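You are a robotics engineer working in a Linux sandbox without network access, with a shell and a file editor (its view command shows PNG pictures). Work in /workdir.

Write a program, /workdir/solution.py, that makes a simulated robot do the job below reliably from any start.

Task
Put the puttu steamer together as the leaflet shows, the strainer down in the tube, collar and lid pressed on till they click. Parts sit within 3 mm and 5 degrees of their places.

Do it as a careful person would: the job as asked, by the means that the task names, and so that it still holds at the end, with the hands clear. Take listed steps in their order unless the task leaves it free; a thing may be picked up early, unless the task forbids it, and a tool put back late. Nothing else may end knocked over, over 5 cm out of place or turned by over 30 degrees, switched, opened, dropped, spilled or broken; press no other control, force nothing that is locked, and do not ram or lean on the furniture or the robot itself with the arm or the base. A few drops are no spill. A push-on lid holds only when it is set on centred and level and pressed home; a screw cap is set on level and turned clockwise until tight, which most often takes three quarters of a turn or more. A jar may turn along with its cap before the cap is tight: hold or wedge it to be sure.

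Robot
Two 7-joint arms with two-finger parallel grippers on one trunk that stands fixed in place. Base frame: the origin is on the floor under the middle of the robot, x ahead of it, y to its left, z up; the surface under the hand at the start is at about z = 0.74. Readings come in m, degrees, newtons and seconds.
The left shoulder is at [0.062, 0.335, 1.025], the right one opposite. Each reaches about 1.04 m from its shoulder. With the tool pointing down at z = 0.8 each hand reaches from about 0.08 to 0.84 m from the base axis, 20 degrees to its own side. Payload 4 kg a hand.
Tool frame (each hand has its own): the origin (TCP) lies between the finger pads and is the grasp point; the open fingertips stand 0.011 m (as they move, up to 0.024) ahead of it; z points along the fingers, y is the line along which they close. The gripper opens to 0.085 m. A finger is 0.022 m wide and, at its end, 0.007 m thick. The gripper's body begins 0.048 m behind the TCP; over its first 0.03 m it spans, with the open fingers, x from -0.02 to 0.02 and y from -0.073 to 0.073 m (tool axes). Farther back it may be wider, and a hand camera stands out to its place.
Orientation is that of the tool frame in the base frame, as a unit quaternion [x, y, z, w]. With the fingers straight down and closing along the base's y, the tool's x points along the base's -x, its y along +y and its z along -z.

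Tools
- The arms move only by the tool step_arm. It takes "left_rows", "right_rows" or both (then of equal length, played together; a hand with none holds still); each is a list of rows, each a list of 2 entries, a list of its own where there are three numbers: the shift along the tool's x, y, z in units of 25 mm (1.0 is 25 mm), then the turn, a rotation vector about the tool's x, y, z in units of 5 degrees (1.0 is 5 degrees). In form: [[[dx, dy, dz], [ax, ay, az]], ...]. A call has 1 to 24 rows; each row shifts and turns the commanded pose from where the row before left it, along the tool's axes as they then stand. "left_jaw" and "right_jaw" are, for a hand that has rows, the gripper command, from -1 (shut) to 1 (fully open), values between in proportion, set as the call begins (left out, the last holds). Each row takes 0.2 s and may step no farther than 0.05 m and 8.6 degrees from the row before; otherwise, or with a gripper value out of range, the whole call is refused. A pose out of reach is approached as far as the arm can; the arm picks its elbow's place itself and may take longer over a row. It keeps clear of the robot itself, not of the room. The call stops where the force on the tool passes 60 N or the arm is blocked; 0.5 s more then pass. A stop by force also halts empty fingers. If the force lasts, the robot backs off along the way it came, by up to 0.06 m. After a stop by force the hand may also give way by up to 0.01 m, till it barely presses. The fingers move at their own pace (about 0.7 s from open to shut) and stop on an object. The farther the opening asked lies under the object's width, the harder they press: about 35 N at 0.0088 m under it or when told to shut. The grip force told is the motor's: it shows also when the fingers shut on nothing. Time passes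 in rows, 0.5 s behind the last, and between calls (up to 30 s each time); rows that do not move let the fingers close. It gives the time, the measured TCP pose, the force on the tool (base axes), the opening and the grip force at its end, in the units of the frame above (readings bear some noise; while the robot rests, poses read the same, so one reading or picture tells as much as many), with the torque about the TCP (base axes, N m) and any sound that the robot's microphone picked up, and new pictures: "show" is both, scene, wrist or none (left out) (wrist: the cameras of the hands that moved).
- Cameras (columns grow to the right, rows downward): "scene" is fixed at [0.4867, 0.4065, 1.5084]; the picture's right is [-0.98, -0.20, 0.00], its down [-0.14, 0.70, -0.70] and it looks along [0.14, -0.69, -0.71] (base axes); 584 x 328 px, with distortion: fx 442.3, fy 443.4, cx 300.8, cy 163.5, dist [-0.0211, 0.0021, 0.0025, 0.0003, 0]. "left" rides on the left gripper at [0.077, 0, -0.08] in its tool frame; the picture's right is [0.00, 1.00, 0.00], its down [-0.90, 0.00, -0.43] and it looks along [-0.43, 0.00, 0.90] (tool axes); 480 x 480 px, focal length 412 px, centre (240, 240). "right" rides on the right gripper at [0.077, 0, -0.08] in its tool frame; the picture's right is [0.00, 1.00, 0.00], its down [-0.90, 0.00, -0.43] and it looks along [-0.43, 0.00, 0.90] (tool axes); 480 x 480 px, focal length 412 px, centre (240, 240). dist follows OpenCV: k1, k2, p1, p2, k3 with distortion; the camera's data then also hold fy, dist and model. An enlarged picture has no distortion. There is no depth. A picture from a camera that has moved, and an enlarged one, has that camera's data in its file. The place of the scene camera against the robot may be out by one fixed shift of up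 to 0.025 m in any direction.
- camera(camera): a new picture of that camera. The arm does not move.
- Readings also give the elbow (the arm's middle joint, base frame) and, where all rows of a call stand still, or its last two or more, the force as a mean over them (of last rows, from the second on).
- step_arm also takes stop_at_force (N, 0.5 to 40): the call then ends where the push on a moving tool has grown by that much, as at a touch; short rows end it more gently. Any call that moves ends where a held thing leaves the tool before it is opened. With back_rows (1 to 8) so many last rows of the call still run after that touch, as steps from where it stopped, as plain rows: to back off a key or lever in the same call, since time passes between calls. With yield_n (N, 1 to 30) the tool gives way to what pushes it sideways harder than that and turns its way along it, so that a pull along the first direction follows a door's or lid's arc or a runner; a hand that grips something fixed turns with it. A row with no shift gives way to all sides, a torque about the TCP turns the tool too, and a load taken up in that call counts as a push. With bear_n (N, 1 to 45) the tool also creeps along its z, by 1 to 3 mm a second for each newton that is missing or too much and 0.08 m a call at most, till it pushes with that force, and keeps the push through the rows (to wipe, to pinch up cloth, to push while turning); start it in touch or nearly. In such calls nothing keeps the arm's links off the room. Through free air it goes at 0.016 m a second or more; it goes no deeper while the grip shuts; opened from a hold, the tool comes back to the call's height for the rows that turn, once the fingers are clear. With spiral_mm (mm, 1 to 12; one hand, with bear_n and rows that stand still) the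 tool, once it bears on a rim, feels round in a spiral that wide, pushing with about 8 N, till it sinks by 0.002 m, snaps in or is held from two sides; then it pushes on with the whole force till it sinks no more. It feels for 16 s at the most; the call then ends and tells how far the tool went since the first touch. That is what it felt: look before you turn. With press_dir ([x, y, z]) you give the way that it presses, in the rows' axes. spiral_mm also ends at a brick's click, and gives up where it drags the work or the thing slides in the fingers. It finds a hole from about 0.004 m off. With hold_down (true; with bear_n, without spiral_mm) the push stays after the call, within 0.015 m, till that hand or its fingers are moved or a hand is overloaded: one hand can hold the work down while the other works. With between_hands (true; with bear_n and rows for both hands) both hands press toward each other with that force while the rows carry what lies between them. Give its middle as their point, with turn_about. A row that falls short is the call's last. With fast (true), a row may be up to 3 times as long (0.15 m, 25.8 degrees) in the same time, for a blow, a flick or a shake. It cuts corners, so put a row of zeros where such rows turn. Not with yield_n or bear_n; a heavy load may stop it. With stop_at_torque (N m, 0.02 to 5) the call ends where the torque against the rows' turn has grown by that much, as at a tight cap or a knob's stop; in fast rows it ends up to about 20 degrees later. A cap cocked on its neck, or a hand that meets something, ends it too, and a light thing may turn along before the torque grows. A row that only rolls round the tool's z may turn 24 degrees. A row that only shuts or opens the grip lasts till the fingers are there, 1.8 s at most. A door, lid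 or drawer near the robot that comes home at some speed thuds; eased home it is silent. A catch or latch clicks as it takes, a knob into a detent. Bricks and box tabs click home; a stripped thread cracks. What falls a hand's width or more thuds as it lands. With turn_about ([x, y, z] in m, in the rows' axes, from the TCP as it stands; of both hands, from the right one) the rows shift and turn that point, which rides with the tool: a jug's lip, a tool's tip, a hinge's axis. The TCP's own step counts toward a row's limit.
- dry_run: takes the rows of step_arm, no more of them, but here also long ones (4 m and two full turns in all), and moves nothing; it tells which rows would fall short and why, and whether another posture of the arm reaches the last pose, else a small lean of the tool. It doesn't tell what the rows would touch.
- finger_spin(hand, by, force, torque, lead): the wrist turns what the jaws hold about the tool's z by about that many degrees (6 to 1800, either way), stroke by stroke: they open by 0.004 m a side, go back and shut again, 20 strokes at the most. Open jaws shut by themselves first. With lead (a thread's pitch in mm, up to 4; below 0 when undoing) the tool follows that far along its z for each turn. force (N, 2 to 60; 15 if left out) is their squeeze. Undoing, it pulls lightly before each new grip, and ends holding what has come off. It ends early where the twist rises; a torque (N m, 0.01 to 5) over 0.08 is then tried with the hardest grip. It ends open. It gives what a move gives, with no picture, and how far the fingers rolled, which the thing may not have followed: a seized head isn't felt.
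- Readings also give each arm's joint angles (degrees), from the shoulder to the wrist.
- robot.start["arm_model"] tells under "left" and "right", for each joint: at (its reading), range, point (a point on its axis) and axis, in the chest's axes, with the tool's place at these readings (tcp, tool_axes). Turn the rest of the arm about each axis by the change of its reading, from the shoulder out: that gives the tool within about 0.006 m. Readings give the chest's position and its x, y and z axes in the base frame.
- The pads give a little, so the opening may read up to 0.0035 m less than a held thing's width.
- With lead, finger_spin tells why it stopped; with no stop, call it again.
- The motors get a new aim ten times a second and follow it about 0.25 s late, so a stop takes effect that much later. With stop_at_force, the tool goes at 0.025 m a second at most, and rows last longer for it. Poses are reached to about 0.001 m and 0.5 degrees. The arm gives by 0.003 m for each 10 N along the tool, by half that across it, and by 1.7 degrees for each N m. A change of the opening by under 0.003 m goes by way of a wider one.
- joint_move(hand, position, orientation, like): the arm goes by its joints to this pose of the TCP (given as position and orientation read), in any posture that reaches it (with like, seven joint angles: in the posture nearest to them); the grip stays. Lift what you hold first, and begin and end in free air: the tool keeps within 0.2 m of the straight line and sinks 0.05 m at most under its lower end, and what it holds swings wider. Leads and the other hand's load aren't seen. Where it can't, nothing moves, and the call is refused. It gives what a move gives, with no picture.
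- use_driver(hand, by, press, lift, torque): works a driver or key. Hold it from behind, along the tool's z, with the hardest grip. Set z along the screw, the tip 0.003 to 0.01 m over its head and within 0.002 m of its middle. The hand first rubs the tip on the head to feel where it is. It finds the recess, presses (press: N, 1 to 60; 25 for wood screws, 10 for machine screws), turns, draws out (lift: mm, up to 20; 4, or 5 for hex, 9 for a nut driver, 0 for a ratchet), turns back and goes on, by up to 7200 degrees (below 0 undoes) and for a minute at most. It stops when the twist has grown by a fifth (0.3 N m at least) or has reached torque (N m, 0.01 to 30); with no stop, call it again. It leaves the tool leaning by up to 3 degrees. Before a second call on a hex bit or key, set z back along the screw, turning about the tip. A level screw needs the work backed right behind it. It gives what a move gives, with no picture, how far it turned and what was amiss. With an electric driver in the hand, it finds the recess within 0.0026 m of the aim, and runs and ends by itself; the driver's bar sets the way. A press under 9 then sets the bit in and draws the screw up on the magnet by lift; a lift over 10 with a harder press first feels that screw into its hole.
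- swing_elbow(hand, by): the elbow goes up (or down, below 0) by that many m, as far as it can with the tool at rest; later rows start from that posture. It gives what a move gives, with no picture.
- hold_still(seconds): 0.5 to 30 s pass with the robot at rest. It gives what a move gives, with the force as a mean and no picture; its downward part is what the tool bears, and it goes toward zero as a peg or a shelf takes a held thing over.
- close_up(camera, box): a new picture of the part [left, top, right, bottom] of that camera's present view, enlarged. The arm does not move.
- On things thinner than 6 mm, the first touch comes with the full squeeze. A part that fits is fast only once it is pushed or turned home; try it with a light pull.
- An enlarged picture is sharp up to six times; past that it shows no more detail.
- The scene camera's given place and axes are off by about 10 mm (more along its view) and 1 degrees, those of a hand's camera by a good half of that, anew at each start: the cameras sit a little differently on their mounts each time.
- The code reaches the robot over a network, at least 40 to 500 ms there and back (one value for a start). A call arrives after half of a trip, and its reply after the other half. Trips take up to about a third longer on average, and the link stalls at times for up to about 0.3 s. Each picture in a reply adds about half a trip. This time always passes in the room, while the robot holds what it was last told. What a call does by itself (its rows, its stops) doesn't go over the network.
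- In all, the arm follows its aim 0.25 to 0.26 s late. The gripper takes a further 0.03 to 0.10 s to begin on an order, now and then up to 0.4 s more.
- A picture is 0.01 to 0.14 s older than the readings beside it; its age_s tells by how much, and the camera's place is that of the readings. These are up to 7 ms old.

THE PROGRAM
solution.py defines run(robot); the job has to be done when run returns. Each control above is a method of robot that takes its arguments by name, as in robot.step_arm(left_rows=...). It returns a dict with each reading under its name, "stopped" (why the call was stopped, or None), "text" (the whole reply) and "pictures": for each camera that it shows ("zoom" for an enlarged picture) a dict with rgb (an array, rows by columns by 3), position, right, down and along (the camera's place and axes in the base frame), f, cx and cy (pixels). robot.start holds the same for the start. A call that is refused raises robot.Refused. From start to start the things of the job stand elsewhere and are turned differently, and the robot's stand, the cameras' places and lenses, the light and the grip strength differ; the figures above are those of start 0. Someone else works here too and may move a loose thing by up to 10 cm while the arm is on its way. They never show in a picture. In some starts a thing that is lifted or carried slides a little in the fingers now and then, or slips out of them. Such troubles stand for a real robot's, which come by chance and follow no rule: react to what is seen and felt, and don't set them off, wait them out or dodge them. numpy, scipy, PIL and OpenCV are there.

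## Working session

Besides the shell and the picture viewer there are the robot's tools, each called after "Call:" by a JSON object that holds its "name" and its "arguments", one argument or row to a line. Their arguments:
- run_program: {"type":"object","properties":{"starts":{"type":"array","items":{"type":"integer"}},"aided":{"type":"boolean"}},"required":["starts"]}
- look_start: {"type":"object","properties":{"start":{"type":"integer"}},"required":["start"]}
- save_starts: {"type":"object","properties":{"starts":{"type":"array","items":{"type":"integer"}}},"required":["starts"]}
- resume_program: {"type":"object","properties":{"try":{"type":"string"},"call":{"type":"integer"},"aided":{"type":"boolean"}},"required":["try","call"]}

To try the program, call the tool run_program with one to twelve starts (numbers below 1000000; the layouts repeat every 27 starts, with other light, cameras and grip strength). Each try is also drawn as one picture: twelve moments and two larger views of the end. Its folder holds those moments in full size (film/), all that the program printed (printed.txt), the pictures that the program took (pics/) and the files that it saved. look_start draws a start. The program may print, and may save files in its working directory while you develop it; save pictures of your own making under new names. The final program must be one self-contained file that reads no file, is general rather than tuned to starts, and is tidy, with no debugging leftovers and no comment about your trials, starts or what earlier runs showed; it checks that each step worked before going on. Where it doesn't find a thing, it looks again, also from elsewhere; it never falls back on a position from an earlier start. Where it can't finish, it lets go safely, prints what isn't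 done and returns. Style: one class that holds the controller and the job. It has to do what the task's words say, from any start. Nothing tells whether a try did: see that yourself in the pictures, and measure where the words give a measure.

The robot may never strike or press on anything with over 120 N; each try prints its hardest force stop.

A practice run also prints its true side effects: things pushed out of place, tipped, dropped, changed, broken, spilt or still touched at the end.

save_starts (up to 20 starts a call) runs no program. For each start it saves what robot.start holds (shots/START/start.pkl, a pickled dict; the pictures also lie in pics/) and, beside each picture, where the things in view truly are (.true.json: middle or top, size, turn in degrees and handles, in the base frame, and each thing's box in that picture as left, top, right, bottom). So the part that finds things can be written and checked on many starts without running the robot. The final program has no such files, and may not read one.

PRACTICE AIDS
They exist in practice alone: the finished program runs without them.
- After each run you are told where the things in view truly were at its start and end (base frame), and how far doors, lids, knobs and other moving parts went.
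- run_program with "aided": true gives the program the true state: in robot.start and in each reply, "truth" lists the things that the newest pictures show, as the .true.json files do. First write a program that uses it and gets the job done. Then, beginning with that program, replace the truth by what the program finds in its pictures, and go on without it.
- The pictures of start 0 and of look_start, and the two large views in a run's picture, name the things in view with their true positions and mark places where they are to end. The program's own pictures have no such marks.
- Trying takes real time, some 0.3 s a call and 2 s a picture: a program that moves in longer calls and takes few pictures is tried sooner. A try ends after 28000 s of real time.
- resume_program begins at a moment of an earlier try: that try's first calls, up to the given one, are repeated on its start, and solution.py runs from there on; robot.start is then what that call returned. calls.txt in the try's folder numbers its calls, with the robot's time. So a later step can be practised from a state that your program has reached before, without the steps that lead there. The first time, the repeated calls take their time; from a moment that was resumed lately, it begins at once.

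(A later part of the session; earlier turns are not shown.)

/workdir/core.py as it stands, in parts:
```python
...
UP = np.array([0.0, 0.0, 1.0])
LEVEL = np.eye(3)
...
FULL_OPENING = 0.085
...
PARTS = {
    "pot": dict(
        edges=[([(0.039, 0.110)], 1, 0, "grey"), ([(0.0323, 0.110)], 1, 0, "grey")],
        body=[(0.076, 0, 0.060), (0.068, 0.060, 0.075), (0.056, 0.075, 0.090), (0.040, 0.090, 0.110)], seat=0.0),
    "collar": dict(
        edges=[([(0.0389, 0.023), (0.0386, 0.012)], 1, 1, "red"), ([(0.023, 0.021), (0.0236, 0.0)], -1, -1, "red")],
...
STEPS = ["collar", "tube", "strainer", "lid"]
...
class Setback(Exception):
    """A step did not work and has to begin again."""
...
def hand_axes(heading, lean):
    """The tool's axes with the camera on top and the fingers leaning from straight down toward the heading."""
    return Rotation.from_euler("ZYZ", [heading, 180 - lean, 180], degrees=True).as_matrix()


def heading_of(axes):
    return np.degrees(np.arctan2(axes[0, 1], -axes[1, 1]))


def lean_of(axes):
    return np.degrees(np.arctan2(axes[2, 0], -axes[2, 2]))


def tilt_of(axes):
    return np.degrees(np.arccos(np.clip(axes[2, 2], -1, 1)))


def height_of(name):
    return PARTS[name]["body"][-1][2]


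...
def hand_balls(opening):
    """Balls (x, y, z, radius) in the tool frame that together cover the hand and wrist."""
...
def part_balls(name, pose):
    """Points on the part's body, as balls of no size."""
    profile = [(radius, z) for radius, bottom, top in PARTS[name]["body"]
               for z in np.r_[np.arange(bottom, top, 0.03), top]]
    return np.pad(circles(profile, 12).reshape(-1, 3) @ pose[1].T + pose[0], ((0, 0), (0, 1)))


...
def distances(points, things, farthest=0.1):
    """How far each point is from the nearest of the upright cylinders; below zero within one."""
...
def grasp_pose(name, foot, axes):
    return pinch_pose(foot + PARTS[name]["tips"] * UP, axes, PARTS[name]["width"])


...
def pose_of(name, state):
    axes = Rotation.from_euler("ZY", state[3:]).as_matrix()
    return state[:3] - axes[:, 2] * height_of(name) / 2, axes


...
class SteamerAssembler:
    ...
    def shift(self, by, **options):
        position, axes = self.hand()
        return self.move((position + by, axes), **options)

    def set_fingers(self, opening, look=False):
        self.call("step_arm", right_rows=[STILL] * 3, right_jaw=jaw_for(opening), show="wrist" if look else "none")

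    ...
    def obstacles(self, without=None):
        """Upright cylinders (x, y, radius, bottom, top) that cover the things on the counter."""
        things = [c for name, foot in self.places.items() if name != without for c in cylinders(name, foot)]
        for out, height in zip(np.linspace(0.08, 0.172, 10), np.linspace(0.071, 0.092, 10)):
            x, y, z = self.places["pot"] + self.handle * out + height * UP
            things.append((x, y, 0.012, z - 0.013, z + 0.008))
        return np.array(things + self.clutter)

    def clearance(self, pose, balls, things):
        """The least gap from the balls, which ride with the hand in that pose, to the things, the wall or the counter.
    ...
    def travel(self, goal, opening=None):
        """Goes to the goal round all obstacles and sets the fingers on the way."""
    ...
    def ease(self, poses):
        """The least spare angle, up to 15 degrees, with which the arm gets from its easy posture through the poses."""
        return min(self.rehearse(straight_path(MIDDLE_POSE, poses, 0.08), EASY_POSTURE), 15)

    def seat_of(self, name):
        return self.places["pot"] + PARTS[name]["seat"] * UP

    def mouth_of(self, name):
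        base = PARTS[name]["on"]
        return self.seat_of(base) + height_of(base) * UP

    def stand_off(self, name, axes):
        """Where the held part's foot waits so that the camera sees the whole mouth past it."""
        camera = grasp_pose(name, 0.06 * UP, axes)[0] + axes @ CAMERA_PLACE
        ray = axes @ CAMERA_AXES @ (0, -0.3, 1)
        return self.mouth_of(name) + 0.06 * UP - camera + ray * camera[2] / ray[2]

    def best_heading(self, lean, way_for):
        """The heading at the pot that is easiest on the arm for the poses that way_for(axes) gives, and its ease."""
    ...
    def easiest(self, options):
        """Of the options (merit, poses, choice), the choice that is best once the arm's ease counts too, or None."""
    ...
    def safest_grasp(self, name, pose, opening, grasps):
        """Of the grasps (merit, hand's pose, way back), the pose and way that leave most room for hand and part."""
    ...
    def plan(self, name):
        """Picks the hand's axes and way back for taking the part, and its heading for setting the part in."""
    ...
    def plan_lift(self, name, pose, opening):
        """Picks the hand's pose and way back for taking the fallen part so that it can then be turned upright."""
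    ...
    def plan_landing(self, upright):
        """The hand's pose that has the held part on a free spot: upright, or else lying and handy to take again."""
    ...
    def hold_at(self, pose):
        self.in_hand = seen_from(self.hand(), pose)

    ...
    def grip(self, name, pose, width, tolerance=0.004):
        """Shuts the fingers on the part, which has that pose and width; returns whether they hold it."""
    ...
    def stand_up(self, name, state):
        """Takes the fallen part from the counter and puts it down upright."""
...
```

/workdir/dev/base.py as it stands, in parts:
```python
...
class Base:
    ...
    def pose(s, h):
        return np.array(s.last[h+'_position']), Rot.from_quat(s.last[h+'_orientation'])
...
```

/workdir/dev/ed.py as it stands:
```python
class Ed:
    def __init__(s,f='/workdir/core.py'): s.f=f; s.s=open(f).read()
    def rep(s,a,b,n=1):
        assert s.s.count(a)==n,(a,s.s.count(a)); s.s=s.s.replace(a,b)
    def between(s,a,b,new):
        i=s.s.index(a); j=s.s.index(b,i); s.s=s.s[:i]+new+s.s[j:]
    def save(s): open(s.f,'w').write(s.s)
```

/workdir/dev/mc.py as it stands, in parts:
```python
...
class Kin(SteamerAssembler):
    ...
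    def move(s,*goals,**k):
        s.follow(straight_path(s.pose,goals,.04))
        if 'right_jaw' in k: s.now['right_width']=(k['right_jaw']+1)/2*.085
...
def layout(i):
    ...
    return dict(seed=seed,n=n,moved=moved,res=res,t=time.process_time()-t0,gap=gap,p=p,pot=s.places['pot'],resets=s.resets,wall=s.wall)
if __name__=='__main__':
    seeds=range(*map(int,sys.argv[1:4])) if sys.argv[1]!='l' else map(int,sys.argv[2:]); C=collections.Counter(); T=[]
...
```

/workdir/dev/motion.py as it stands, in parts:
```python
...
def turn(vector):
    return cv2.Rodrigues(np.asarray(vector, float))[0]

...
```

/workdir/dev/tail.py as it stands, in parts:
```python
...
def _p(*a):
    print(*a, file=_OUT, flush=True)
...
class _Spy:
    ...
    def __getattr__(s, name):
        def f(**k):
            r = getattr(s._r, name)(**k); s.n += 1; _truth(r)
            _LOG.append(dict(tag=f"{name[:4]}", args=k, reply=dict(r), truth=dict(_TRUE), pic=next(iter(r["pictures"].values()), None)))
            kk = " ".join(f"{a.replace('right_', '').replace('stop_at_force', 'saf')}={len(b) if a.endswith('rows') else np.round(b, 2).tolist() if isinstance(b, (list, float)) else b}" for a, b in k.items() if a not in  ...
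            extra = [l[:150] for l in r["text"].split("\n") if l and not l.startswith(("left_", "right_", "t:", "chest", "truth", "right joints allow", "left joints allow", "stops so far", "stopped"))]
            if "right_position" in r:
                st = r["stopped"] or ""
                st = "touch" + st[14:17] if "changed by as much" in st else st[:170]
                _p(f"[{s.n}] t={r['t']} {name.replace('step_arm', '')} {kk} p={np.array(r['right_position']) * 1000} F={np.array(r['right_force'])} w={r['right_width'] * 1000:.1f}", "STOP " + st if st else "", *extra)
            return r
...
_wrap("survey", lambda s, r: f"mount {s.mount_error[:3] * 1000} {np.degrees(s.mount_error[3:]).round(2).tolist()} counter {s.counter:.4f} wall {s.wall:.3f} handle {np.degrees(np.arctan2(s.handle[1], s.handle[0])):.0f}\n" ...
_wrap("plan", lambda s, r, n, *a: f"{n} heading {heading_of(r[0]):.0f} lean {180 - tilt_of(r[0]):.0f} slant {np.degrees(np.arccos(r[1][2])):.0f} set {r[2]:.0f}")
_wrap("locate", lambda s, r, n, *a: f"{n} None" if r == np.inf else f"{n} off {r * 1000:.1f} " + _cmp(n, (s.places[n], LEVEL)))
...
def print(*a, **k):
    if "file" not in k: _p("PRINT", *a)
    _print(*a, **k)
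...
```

Call:
{"name": "run_program", "arguments": {
  "starts": [110,111,112,113,114,115,116,117,118,119,120,121]
}}

```text
start 110: the program ran to its end; ended at 215 s after 74 calls; force stops 0; side effects: none; picture: runs/031_start110/film.png
truly, at the start (base frame, m): round-bellied steamer pot middle [0.635, -0.259, 0.795], turned -89.0 degrees; steamer tube middle [0.623, -0.058, 0.817], turned 82.0 degrees; long-stemmed strainer middle [0.528, -0.081, 0.801], turned 125.0 degrees; red rubber collar middle [0.484, -0.433, 0.752], turned -57.0 degrees; black-knobbed steamer lid middle [0.704, -0.414, 0.759], turned 37.0 degrees; brass ball stem middle [0.624, 0.018, 0.779], turned 90.0 degrees; flat brass ring middle [0.604, 0.108, 0.747], turned -90.0 degrees; tall vase stem middle [0.644, 0.198, 0.785], turned 90.0 degrees; cotton wick middle [0.749, 0.026, 0.761], turned -129.0 degrees; cotton wick middle [0.749, 0.074, 0.761], turned -176.0 degrees; cotton wick middle [0.749, 0.122, 0.761], turned 137.0 degrees; cotton wick middle [0.799, 0.026, 0.761], turned 59.0 degrees; steel wick tray middle [0.774, 0.098, 0.744], turned -90.0 degrees; cotton wick middle [0.799, 0.074, 0.761], turned 12.0 degrees; cotton wick middle [0.749, 0.17, 0.761], turned 90.0 degrees; cotton wick middle [0.799, 0.122, 0.761], turned -35.0 degrees
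truly, at the end (base frame, m): round-bellied steamer pot middle [0.635, -0.259, 0.795], turned -89.0 degrees; steamer tube middle [0.596, -0.24, 0.922], turned 92.0 degrees; long-stemmed strainer middle [0.596, -0.239, 0.927], turned 134.0 degrees; red rubber collar middle [0.596, -0.24, 0.85], turned -47.0 degrees; black-knobbed steamer lid middle [0.596, -0.24, 1.005], turned 47.0 degrees; tall vase stem middle [0.644, 0.198, 0.785], turned 90.0 degrees; brass lamp foot middle [0.704, 0.323, 0.778], turned 90.0 degrees; flat brass ring middle [0.604, 0.108, 0.747], turned -90.0 degrees

start 111: the program ran to its end; ended at 221 s after 72 calls; force stops 0; side effects: none; picture: runs/031_start111/film.png
truly, at the start (base frame, m): round-bellied steamer pot middle [0.683, -0.287, 0.795], turned -87.0 degrees; steamer tube middle [0.763, -0.127, 0.817], turned -113.0 degrees; long-stemmed strainer middle [0.5, -0.179, 0.801], turned 60.0 degrees; red rubber collar middle [0.458, -0.392, 0.752], turned -7.0 degrees; black-knobbed steamer lid middle [0.612, -0.443, 0.759], turned 174.0 degrees; brass ball stem middle [0.624, -0.032, 0.779], turned 90.0 degrees; flat brass ring middle [0.604, 0.058, 0.747], turned -90.0 degrees; tall vase stem middle [0.644, 0.148, 0.785], turned 90.0 degrees; pointed brass finial middle [0.579, 0.243, 0.772], turned 90.0 degrees
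truly, at the end (base frame, m): round-bellied steamer pot middle [0.683, -0.287, 0.795], turned -87.0 degrees; steamer tube middle [0.643, -0.269, 0.922], turned -107.0 degrees; long-stemmed strainer middle [0.643, -0.269, 0.927], turned 66.0 degrees; red rubber collar middle [0.643, -0.27, 0.85], turned 4.0 degrees; black-knobbed steamer lid middle [0.643, -0.269, 1.005], turned -180.0 degrees; pointed brass finial middle [0.579, 0.243, 0.772], turned 90.0 degrees; brass lamp foot middle [0.704, 0.273, 0.778], turned 90.0 degrees; tall vase stem middle [0.644, 0.148, 0.785], turned 90.0 degrees

start 112: the program ran to its end; ended at 221 s after 70 calls; force stops 0; side effects: none; picture: runs/031_start112/film.png
truly, at the start (base frame, m): round-bellied steamer pot middle [0.681, -0.19, 0.795], turned -94.0 degrees; steamer tube middle [0.758, -0.037, 0.817], turned -3.0 degrees; long-stemmed strainer middle [0.671, -0.02, 0.801], turned -148.0 degrees; red rubber collar middle [0.477, -0.288, 0.752], turned 53.0 degrees; black-knobbed steamer lid middle [0.724, -0.37, 0.759], turned -15.0 degrees; brass ball stem middle [0.674, 0.068, 0.779], turned 90.0 degrees; flat brass ring middle [0.654, 0.158, 0.747], turned -90.0 degrees; tall vase stem middle [0.694, 0.248, 0.785], turned 90.0 degrees
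truly, at the end (base frame, m): round-bellied steamer pot middle [0.681, -0.19, 0.795], turned -94.0 degrees; steamer tube middle [0.642, -0.168, 0.922], turned 9.0 degrees; long-stemmed strainer middle [0.642, -0.168, 0.927], turned -134.0 degrees; red rubber collar middle [0.643, -0.168, 0.85], turned 70.0 degrees; black-knobbed steamer lid middle [0.642, -0.168, 1.005], turned 1.0 degrees; pointed brass finial middle [0.629, 0.343, 0.772], turned 90.0 degrees; tall vase stem middle [0.694, 0.248, 0.785], turned 90.0 degrees; brass bell collar middle [0.644, 0.503, 0.75], turned -90.0 degrees; brass lamp foot middle [0.754, 0.373, 0.778], turned 90.0 degrees; flat brass ring middle [0.654, 0.158, 0.747], turned -90.0 degrees

start 113: the program ran to its end; ended at 520 s after 158 calls; force stops 0; side effects: none; picture: runs/031_start113/film.png
truly, at the start (base frame, m): round-bellied steamer pot middle [0.639, -0.168, 0.795], turned -92.0 degrees; steamer tube middle [0.748, -0.022, 0.817], turned 179.0 degrees; long-stemmed strainer middle [0.421, -0.067, 0.801], turned 99.0 degrees; red rubber collar middle [0.395, -0.331, 0.752], turned 29.0 degrees; black-knobbed steamer lid middle [0.661, -0.374, 0.759], turned 160.0 degrees; brass ball stem middle [0.574, 0.068, 0.779], turned 90.0 degrees; flat brass ring middle [0.554, 0.158, 0.747], turned -90.0 degrees; cotton wick middle [0.699, 0.076, 0.761], turned -129.0 degrees; cotton wick middle [0.699, 0.124, 0.761], turned -176.0 degrees; tall vase stem middle [0.594, 0.248, 0.785], turned 90.0 degrees; cotton wick middle [0.699, 0.172, 0.761], turned 137.0 degrees; cotton wick middle [0.749, 0.076, 0.761], turned 59.0 degrees; cotton wick middle [0.749, 0.124, 0.761], turned 12.0 degrees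; steel wick tray middle [0.724, 0.148, 0.744], turned -90.0 degrees; cotton wick middle [0.699, 0.22, 0.761], turned 90.0 degrees; cotton wick middle [0.749, 0.172, 0.761], turned -35.0 degrees
truly, at the end (base frame, m): round-bellied steamer pot middle [0.639, -0.168, 0.795], turned -92.0 degrees; steamer tube middle [0.6, -0.147, 0.922], turned -177.0 degrees; long-stemmed strainer middle [0.601, -0.147, 0.927], turned 118.0 degrees; red rubber collar middle [0.601, -0.147, 0.85], turned -27.0 degrees; black-knobbed steamer lid middle [0.6, -0.147, 1.005], turned -61.0 degrees; tall vase stem middle [0.594, 0.248, 0.785], turned 90.0 degrees; brass lamp foot middle [0.654, 0.373, 0.778], turned 90.0 degrees; flat brass ring middle [0.554, 0.158, 0.747], turned -90.0 degrees; cotton wick middle [0.699, 0.22, 0.761], turned 90.0 degrees; cotton wick middle [0.699, 0.172, 0.761], turned 137.0 degrees; brass ball stem middle [0.574, 0.068, 0.779], turned 90.0 degrees; cotton wick middle [0.749, 0.22, 0.761], turned -82.0 degrees
the strainer slipped out of the fingers
the lid slipped out of the fingers
the lid slipped out of the fingers
the lid is not home
the lid slipped out of the fingers
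the lid slipped out of the fingers
the lid slipped out of the fingers

start 114: the program ran to its end; ended at 231 s after 73 calls; force stops 0; side effects: none; picture: runs/031_start114/film.png
truly, at the start (base frame, m): round-bellied steamer pot middle [0.635, -0.254, 0.795], turned -90.0 degrees; steamer tube middle [0.407, -0.35, 0.817], turned -149.0 degrees; long-stemmed strainer middle [0.711, -0.114, 0.801], turned -164.0 degrees; red rubber collar middle [0.533, -0.443, 0.752], turned 135.0 degrees; black-knobbed steamer lid middle [0.688, -0.44, 0.759], turned 132.0 degrees; brass ball stem middle [0.574, 0.018, 0.779], turned 90.0 degrees; flat brass ring middle [0.554, 0.108, 0.747], turned -90.0 degrees; cotton wick middle [0.699, 0.026, 0.761], turned -129.0 degrees; cotton wick middle [0.699, 0.074, 0.761], turned -176.0 degrees; tall vase stem middle [0.594, 0.198, 0.785], turned 90.0 degrees
truly, at the end (base frame, m): round-bellied steamer pot middle [0.635, -0.254, 0.795], turned -90.0 degrees; steamer tube middle [0.595, -0.235, 0.922], turned -139.0 degrees; long-stemmed strainer middle [0.595, -0.234, 0.927], turned -155.0 degrees; red rubber collar middle [0.595, -0.235, 0.85], turned 132.0 degrees; black-knobbed steamer lid middle [0.595, -0.235, 1.005], turned 142.0 degrees; tall vase stem middle [0.594, 0.198, 0.785], turned 90.0 degrees; flat brass ring middle [0.554, 0.108, 0.747], turned -90.0 degrees; cotton wick middle [0.699, 0.17, 0.761], turned 90.0 degrees

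start 115: the program ran to its end; ended at 262 s after 86 calls; force stops 0; side effects: none; picture: runs/031_start115/film.png
truly, at the start (base frame, m): round-bellied steamer pot middle [0.68, -0.244, 0.795], turned -100.0 degrees; steamer tube middle [0.717, -0.072, 0.817], turned 164.0 degrees; long-stemmed strainer middle [0.474, -0.123, 0.801], turned -18.0 degrees; red rubber collar middle [0.444, -0.319, 0.752], turned -170.0 degrees; black-knobbed steamer lid middle [0.663, -0.461, 0.759], turned 18.0 degrees; brass ball stem middle [0.624, 0.018, 0.779], turned 90.0 degrees
truly, at the end (base frame, m): round-bellied steamer pot middle [0.68, -0.244, 0.795], turned -100.0 degrees; steamer tube middle [0.644, -0.218, 0.922], turned 176.0 degrees; long-stemmed strainer middle [0.643, -0.218, 0.927], turned -8.0 degrees; red rubber collar middle [0.644, -0.218, 0.85], turned -158.0 degrees; black-knobbed steamer lid middle [0.644, -0.218, 1.005], turned 59.0 degrees; pointed brass finial middle [0.579, 0.293, 0.772], turned 90.0 degrees; tall vase stem middle [0.644, 0.198, 0.785], turned 90.0 degrees; brass lamp foot middle [0.704, 0.323, 0.778], turned 90.0 degrees; flat brass ring middle [0.604, 0.108, 0.747], turned -90.0 degrees

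start 116: the program ran to its end; ended at 597 s after 184 calls; force stops 0; side effects: none; picture: runs/031_start116/film.png
truly, at the start (base frame, m): round-bellied steamer pot middle [0.656, -0.316, 0.795], turned -88.0 degrees; steamer tube middle [0.681, -0.135, 0.817], turned -143.0 degrees; long-stemmed strainer middle [0.588, -0.118, 0.801], turned 76.0 degrees; red rubber collar middle [0.491, -0.11, 0.752], turned 76.0 degrees; black-knobbed steamer lid middle [0.806, -0.479, 0.759], turned -74.0 degrees; flat brass ring middle [0.604, 0.058, 0.747], turned -90.0 degrees; brass ball stem middle [0.624, -0.032, 0.779], turned 90.0 degrees
truly, at the end (base frame, m): round-bellied steamer pot middle [0.655, -0.315, 0.795], turned -88.0 degrees; steamer tube middle [0.616, -0.297, 0.922], turned -142.0 degrees; long-stemmed strainer middle [0.616, -0.298, 0.927], turned 80.0 degrees; red rubber collar middle [0.616, -0.298, 0.85], turned 50.0 degrees; black-knobbed steamer lid middle [0.72, -0.562, 0.759], turned -67.0 degrees; pointed brass finial middle [0.579, 0.243, 0.772], turned 90.0 degrees; brass lamp foot middle [0.704, 0.273, 0.778], turned 90.0 degrees; tall vase stem middle [0.644, 0.148, 0.785], turned 90.0 degrees
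the lid slipped out of the fingers
the lid slipped out of the fingers
there is no safe way to take the lid
there is no safe way to take the lid
there is no safe way to take the lid
there is no safe way to take the lid
there is no safe way to take the lid
there is no safe way to take the lid
there is no safe way to take the lid
there is no safe way to take the lid
giving up on the lid
not done: lid

start 117: the program ran to its end; ended at 257 s after 81 calls; force stops 0; side effects: none; picture: runs/031_start117/film.png
truly, at the start (base frame, m): round-bellied steamer pot middle [0.639, -0.202, 0.795], turned -89.0 degrees; steamer tube middle [0.611, -0.043, 0.817], turned -154.0 degrees; long-stemmed strainer middle [0.466, -0.096, 0.801], turned 38.0 degrees; red rubber collar middle [0.343, -0.263, 0.752], turned 78.0 degrees; black-knobbed steamer lid middle [0.573, -0.375, 0.759], turned -152.0 degrees; brass ball stem middle [0.574, 0.068, 0.779], turned 90.0 degrees; flat brass ring middle [0.554, 0.158, 0.747], turned -90.0 degrees; cotton wick middle [0.699, 0.076, 0.761], turned -129.0 degrees; cotton wick middle [0.699, 0.124, 0.761], turned -176.0 degrees; tall vase stem middle [0.594, 0.248, 0.785], turned 90.0 degrees; cotton wick middle [0.699, 0.172, 0.761], turned 137.0 degrees; cotton wick middle [0.749, 0.076, 0.761], turned 59.0 degrees; cotton wick middle [0.749, 0.124, 0.761], turned 12.0 degrees; steel wick tray middle [0.724, 0.148, 0.744], turned -90.0 degrees; cotton wick middle [0.699, 0.22, 0.761], turned 90.0 degrees; cotton wick middle [0.749, 0.172, 0.761], turned -35.0 degrees
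truly, at the end (base frame, m): round-bellied steamer pot middle [0.638, -0.201, 0.795], turned -89.0 degrees; steamer tube middle [0.598, -0.183, 0.922], turned -134.0 degrees; long-stemmed strainer middle [0.598, -0.183, 0.927], turned 57.0 degrees; red rubber collar middle [0.599, -0.183, 0.85], turned -146.0 degrees; black-knobbed steamer lid middle [0.598, -0.183, 1.005], turned -130.0 degrees; pointed brass finial middle [0.529, 0.343, 0.772], turned 90.0 degrees; tall vase stem middle [0.594, 0.248, 0.785], turned 90.0 degrees; brass bell collar middle [0.544, 0.503, 0.75], turned -90.0 degrees; brass lamp foot middle [0.654, 0.373, 0.778], turned 90.0 degrees; flat brass ring middle [0.554, 0.158, 0.747], turned -90.0 degrees; cotton wick middle [0.699, 0.22, 0.761], turned 90.0 degrees; cotton wick middle [0.699, 0.172, 0.761], turned 137.0 degrees; brass ball stem middle [0.574, 0.068, 0.779], turned 90.0 degrees; cotton wick middle [0.749, 0.22, 0.761], turned -82.0 degrees

start 118: the program ran to its end; ended at 232 s after 72 calls; force stops 0; side effects: none; picture: runs/031_start118/film.png
truly, at the start (base frame, m): round-bellied steamer pot middle [0.625, -0.196, 0.795], turned -92.0 degrees; steamer tube middle [0.66, -0.036, 0.817], turned 129.0 degrees; long-stemmed strainer middle [0.336, -0.125, 0.801], turned -20.0 degrees; red rubber collar middle [0.517, -0.393, 0.752], turned 132.0 degrees; black-knobbed steamer lid middle [0.432, -0.258, 0.759], turned 20.0 degrees; brass ball stem middle [0.574, 0.068, 0.779], turned 90.0 degrees; flat brass ring middle [0.554, 0.158, 0.747], turned -90.0 degrees; cotton wick middle [0.699, 0.076, 0.761], turned -129.0 degrees; cotton wick middle [0.699, 0.124, 0.761], turned -176.0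 degrees; tall vase stem middle [0.594, 0.248, 0.785], turned 90.0 degrees; cotton wick middle [0.699, 0.172, 0.761], turned 137.0 degrees; cotton wick middle [0.749, 0.076, 0.761], turned 59.0 degrees; cotton wick middle [0.749, 0.124, 0.761], turned 12.0 degrees; steel wick tray middle [0.724, 0.148, 0.744], turned -90.0 degrees; cotton wick middle [0.699, 0.22, 0.761], turned 90.0 degrees; cotton wick middle [0.749, 0.172, 0.761], turned -35.0 degrees
truly, at the end (base frame, m): round-bellied steamer pot middle [0.624, -0.196, 0.795], turned -92.0 degrees; steamer tube middle [0.586, -0.176, 0.922], turned 146.0 degrees; red rubber collar middle [0.586, -0.176, 0.85], turned 148.0 degrees; black-knobbed steamer lid middle [0.586, -0.176, 1.005], turned 38.0 degrees; pointed brass finial middle [0.529, 0.343, 0.772], turned 90.0 degrees; tall vase stem middle [0.594, 0.248, 0.785], turned 90.0 degrees; brass bell collar middle [0.544, 0.503, 0.75], turned -90.0 degrees; brass lamp foot middle [0.654, 0.373, 0.778], turned 90.0 degrees; flat brass ring middle [0.554, 0.158, 0.747], turned -90.0 degrees; cotton wick middle [0.699, 0.22, 0.761], turned 90.0 degrees; cotton wick middle [0.699, 0.172, 0.761], turned 137.0 degrees; brass ball stem middle [0.574, 0.068, 0.779], turned 90.0 degrees; cotton wick middle [0.749, 0.22, 0.761], turned -82.0 degrees

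start 119: the program ran to its end; ended at 234 s after 69 calls; force stops 0; side effects: none; picture: runs/031_start119/film.png
truly, at the start (base frame, m): round-bellied steamer pot middle [0.598, -0.194, 0.795], turned -86.0 degrees; steamer tube middle [0.407, -0.004, 0.817], turned 144.0 degrees; long-stemmed strainer middle [0.584, -0.025, 0.801], turned -85.0 degrees; red rubber collar middle [0.4, -0.37, 0.752], turned 12.0 degrees; black-knobbed steamer lid middle [0.623, -0.377, 0.759], turned 100.0 degrees; brass ball stem middle [0.574, 0.068, 0.779], turned 90.0 degrees; flat brass ring middle [0.554, 0.158, 0.747], turned -90.0 degrees; tall vase stem middle [0.594, 0.248, 0.785], turned 90.0 degrees; cotton wick middle [0.699, 0.076, 0.761], turned -129.0 degrees; cotton wick middle [0.699, 0.124, 0.761], turned -176.0 degrees; cotton wick middle [0.699, 0.172, 0.761], turned 137.0 degrees; pointed brass finial middle [0.529, 0.343, 0.772], turned 90.0 degrees; cotton wick middle [0.699, 0.22, 0.761], turned 90.0 degrees; steel wick tray middle [0.724, 0.148, 0.744], turned -90.0 degrees; cotton wick middle [0.749, 0.076, 0.761], turned 59.0 degrees; cotton wick middle [0.749, 0.124, 0.761], turned 12.0 degrees
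truly, at the end (base frame, m): round-bellied steamer pot middle [0.598, -0.194, 0.795], turned -86.0 degrees; steamer tube middle [0.557, -0.178, 0.922], turned 161.0 degrees; long-stemmed strainer middle [0.556, -0.178, 0.927], turned -68.0 degrees; red rubber collar middle [0.557, -0.178, 0.85], turned 104.0 degrees; black-knobbed steamer lid middle [0.557, -0.178, 1.005], turned 117.0 degrees; pointed brass finial middle [0.529, 0.343, 0.772], turned 90.0 degrees; tall vase stem middle [0.594, 0.248, 0.785], turned 90.0 degrees; brass bell collar middle [0.544, 0.503, 0.75], turned -90.0 degrees; brass lamp foot middle [0.654, 0.373, 0.778], turned 90.0 degrees; flat brass ring middle [0.554, 0.158, 0.747], turned -90.0 degrees; cotton wick middle [0.699, 0.22, 0.761], turned 90.0 degrees; cotton wick middle [0.699, 0.172, 0.761], turned 137.0 degrees; brass ball stem middle [0.574, 0.068, 0.779], turned 90.0 degrees; cotton wick middle [0.749, 0.22, 0.761], turned -82.0 degrees

start 120: the program ran to its end; ended at 217 s after 68 calls; force stops 0; side effects: none; picture: runs/031_start120/film.png
truly, at the start (base frame, m): round-bellied steamer pot middle [0.624, -0.2, 0.795], turned -86.0 degrees; steamer tube middle [0.691, -0.055, 0.817], turned 89.0 degrees; long-stemmed strainer middle [0.561, -0.026, 0.801], turned -54.0 degrees; red rubber collar middle [0.369, -0.268, 0.752], turned -126.0 degrees; black-knobbed steamer lid middle [0.4, -0.125, 0.759], turned 139.0 degrees; brass ball stem middle [0.574, 0.068, 0.779], turned 90.0 degrees; flat brass ring middle [0.554, 0.158, 0.747], turned -90.0 degrees; tall vase stem middle [0.594, 0.248, 0.785], turned 90.0 degrees; pointed brass finial middle [0.529, 0.343, 0.772], turned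 90.0 degrees; cotton wick middle [0.699, 0.076, 0.761], turned -129.0 degrees; cotton wick middle [0.699, 0.124, 0.761], turned -176.0 degrees; cotton wick middle [0.699, 0.172, 0.761], turned 137.0 degrees; cotton wick middle [0.699, 0.22, 0.761], turned 90.0 degrees; steel wick tray middle [0.724, 0.148, 0.744], turned -90.0 degrees
truly, at the end (base frame, m): round-bellied steamer pot middle [0.623, -0.2, 0.795], turned -86.0 degrees; steamer tube middle [0.582, -0.184, 0.922], turned 106.0 degrees; long-stemmed strainer middle [0.582, -0.183, 0.927], turned -37.0 degrees; red rubber collar middle [0.583, -0.184, 0.85], turned -21.0 degrees; black-knobbed steamer lid middle [0.582, -0.184, 1.005], turned 154.0 degrees; pointed brass finial middle [0.529, 0.343, 0.772], turned 90.0 degrees; tall vase stem middle [0.594, 0.248, 0.785], turned 90.0 degrees; brass lamp foot middle [0.654, 0.373, 0.778], turned 90.0 degrees; flat brass ring middle [0.554, 0.158, 0.747], turned -90.0 degrees; cotton wick middle [0.699, 0.22, 0.761], turned 90.0 degrees; cotton wick middle [0.699, 0.172, 0.761], turned 137.0 degrees; brass ball stem middle [0.574, 0.068, 0.779], turned 90.0 degrees; cotton wick middle [0.749, 0.22, 0.761], turned -82.0 degrees

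start 121: the program ran to its end; ended at 234 s after 79 calls; force stops 0; side effects: none; picture: runs/031_start121/film.png
truly, at the start (base frame, m): round-bellied steamer pot middle [0.592, -0.164, 0.795], turned -180.0 degrees; steamer tube middle [0.407, -0.079, 0.817], turned -86.0 degrees; long-stemmed strainer middle [0.529, 0.004, 0.801], turned 1.0 degrees; red rubber collar middle [0.406, -0.307, 0.752], turned 47.0 degrees; black-knobbed steamer lid middle [0.622, -0.348, 0.759], turned 84.0 degrees; brass ball stem middle [0.574, 0.068, 0.779], turned 90.0 degrees; flat brass ring middle [0.554, 0.158, 0.747], turned -90.0 degrees; tall vase stem middle [0.594, 0.248, 0.785], turned 90.0 degrees; cotton wick middle [0.699, 0.076, 0.761], turned -129.0 degrees; cotton wick middle [0.699, 0.124, 0.761], turned -176.0 degrees; cotton wick middle [0.699, 0.172, 0.761], turned 137.0 degrees
truly, at the end (base frame, m): round-bellied steamer pot middle [0.591, -0.163, 0.795], turned -179.0 degrees; steamer tube middle [0.609, -0.123, 0.922], turned -60.0 degrees; long-stemmed strainer middle [0.609, -0.122, 0.927], turned 22.0 degrees; red rubber collar middle [0.609, -0.123, 0.85], turned 127.0 degrees; black-knobbed steamer lid middle [0.609, -0.123, 1.005], turned 105.0 degrees; tall vase stem middle [0.594, 0.248, 0.785], turned 90.0 degrees; brass lamp foot middle [0.654, 0.373, 0.778], turned 90.0 degrees; flat brass ring middle [0.554, 0.158, 0.747], turned -90.0 degrees; cotton wick middle [0.699, 0.22, 0.761], turned 90.0 degrees; cotton wick middle [0.699, 0.172, 0.761], turned 137.0 degrees; brass ball stem middle [0.574, 0.068, 0.779], turned 90.0 degrees; cotton wick middle [0.749, 0.22, 0.761], turned -82.0 degrees
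```

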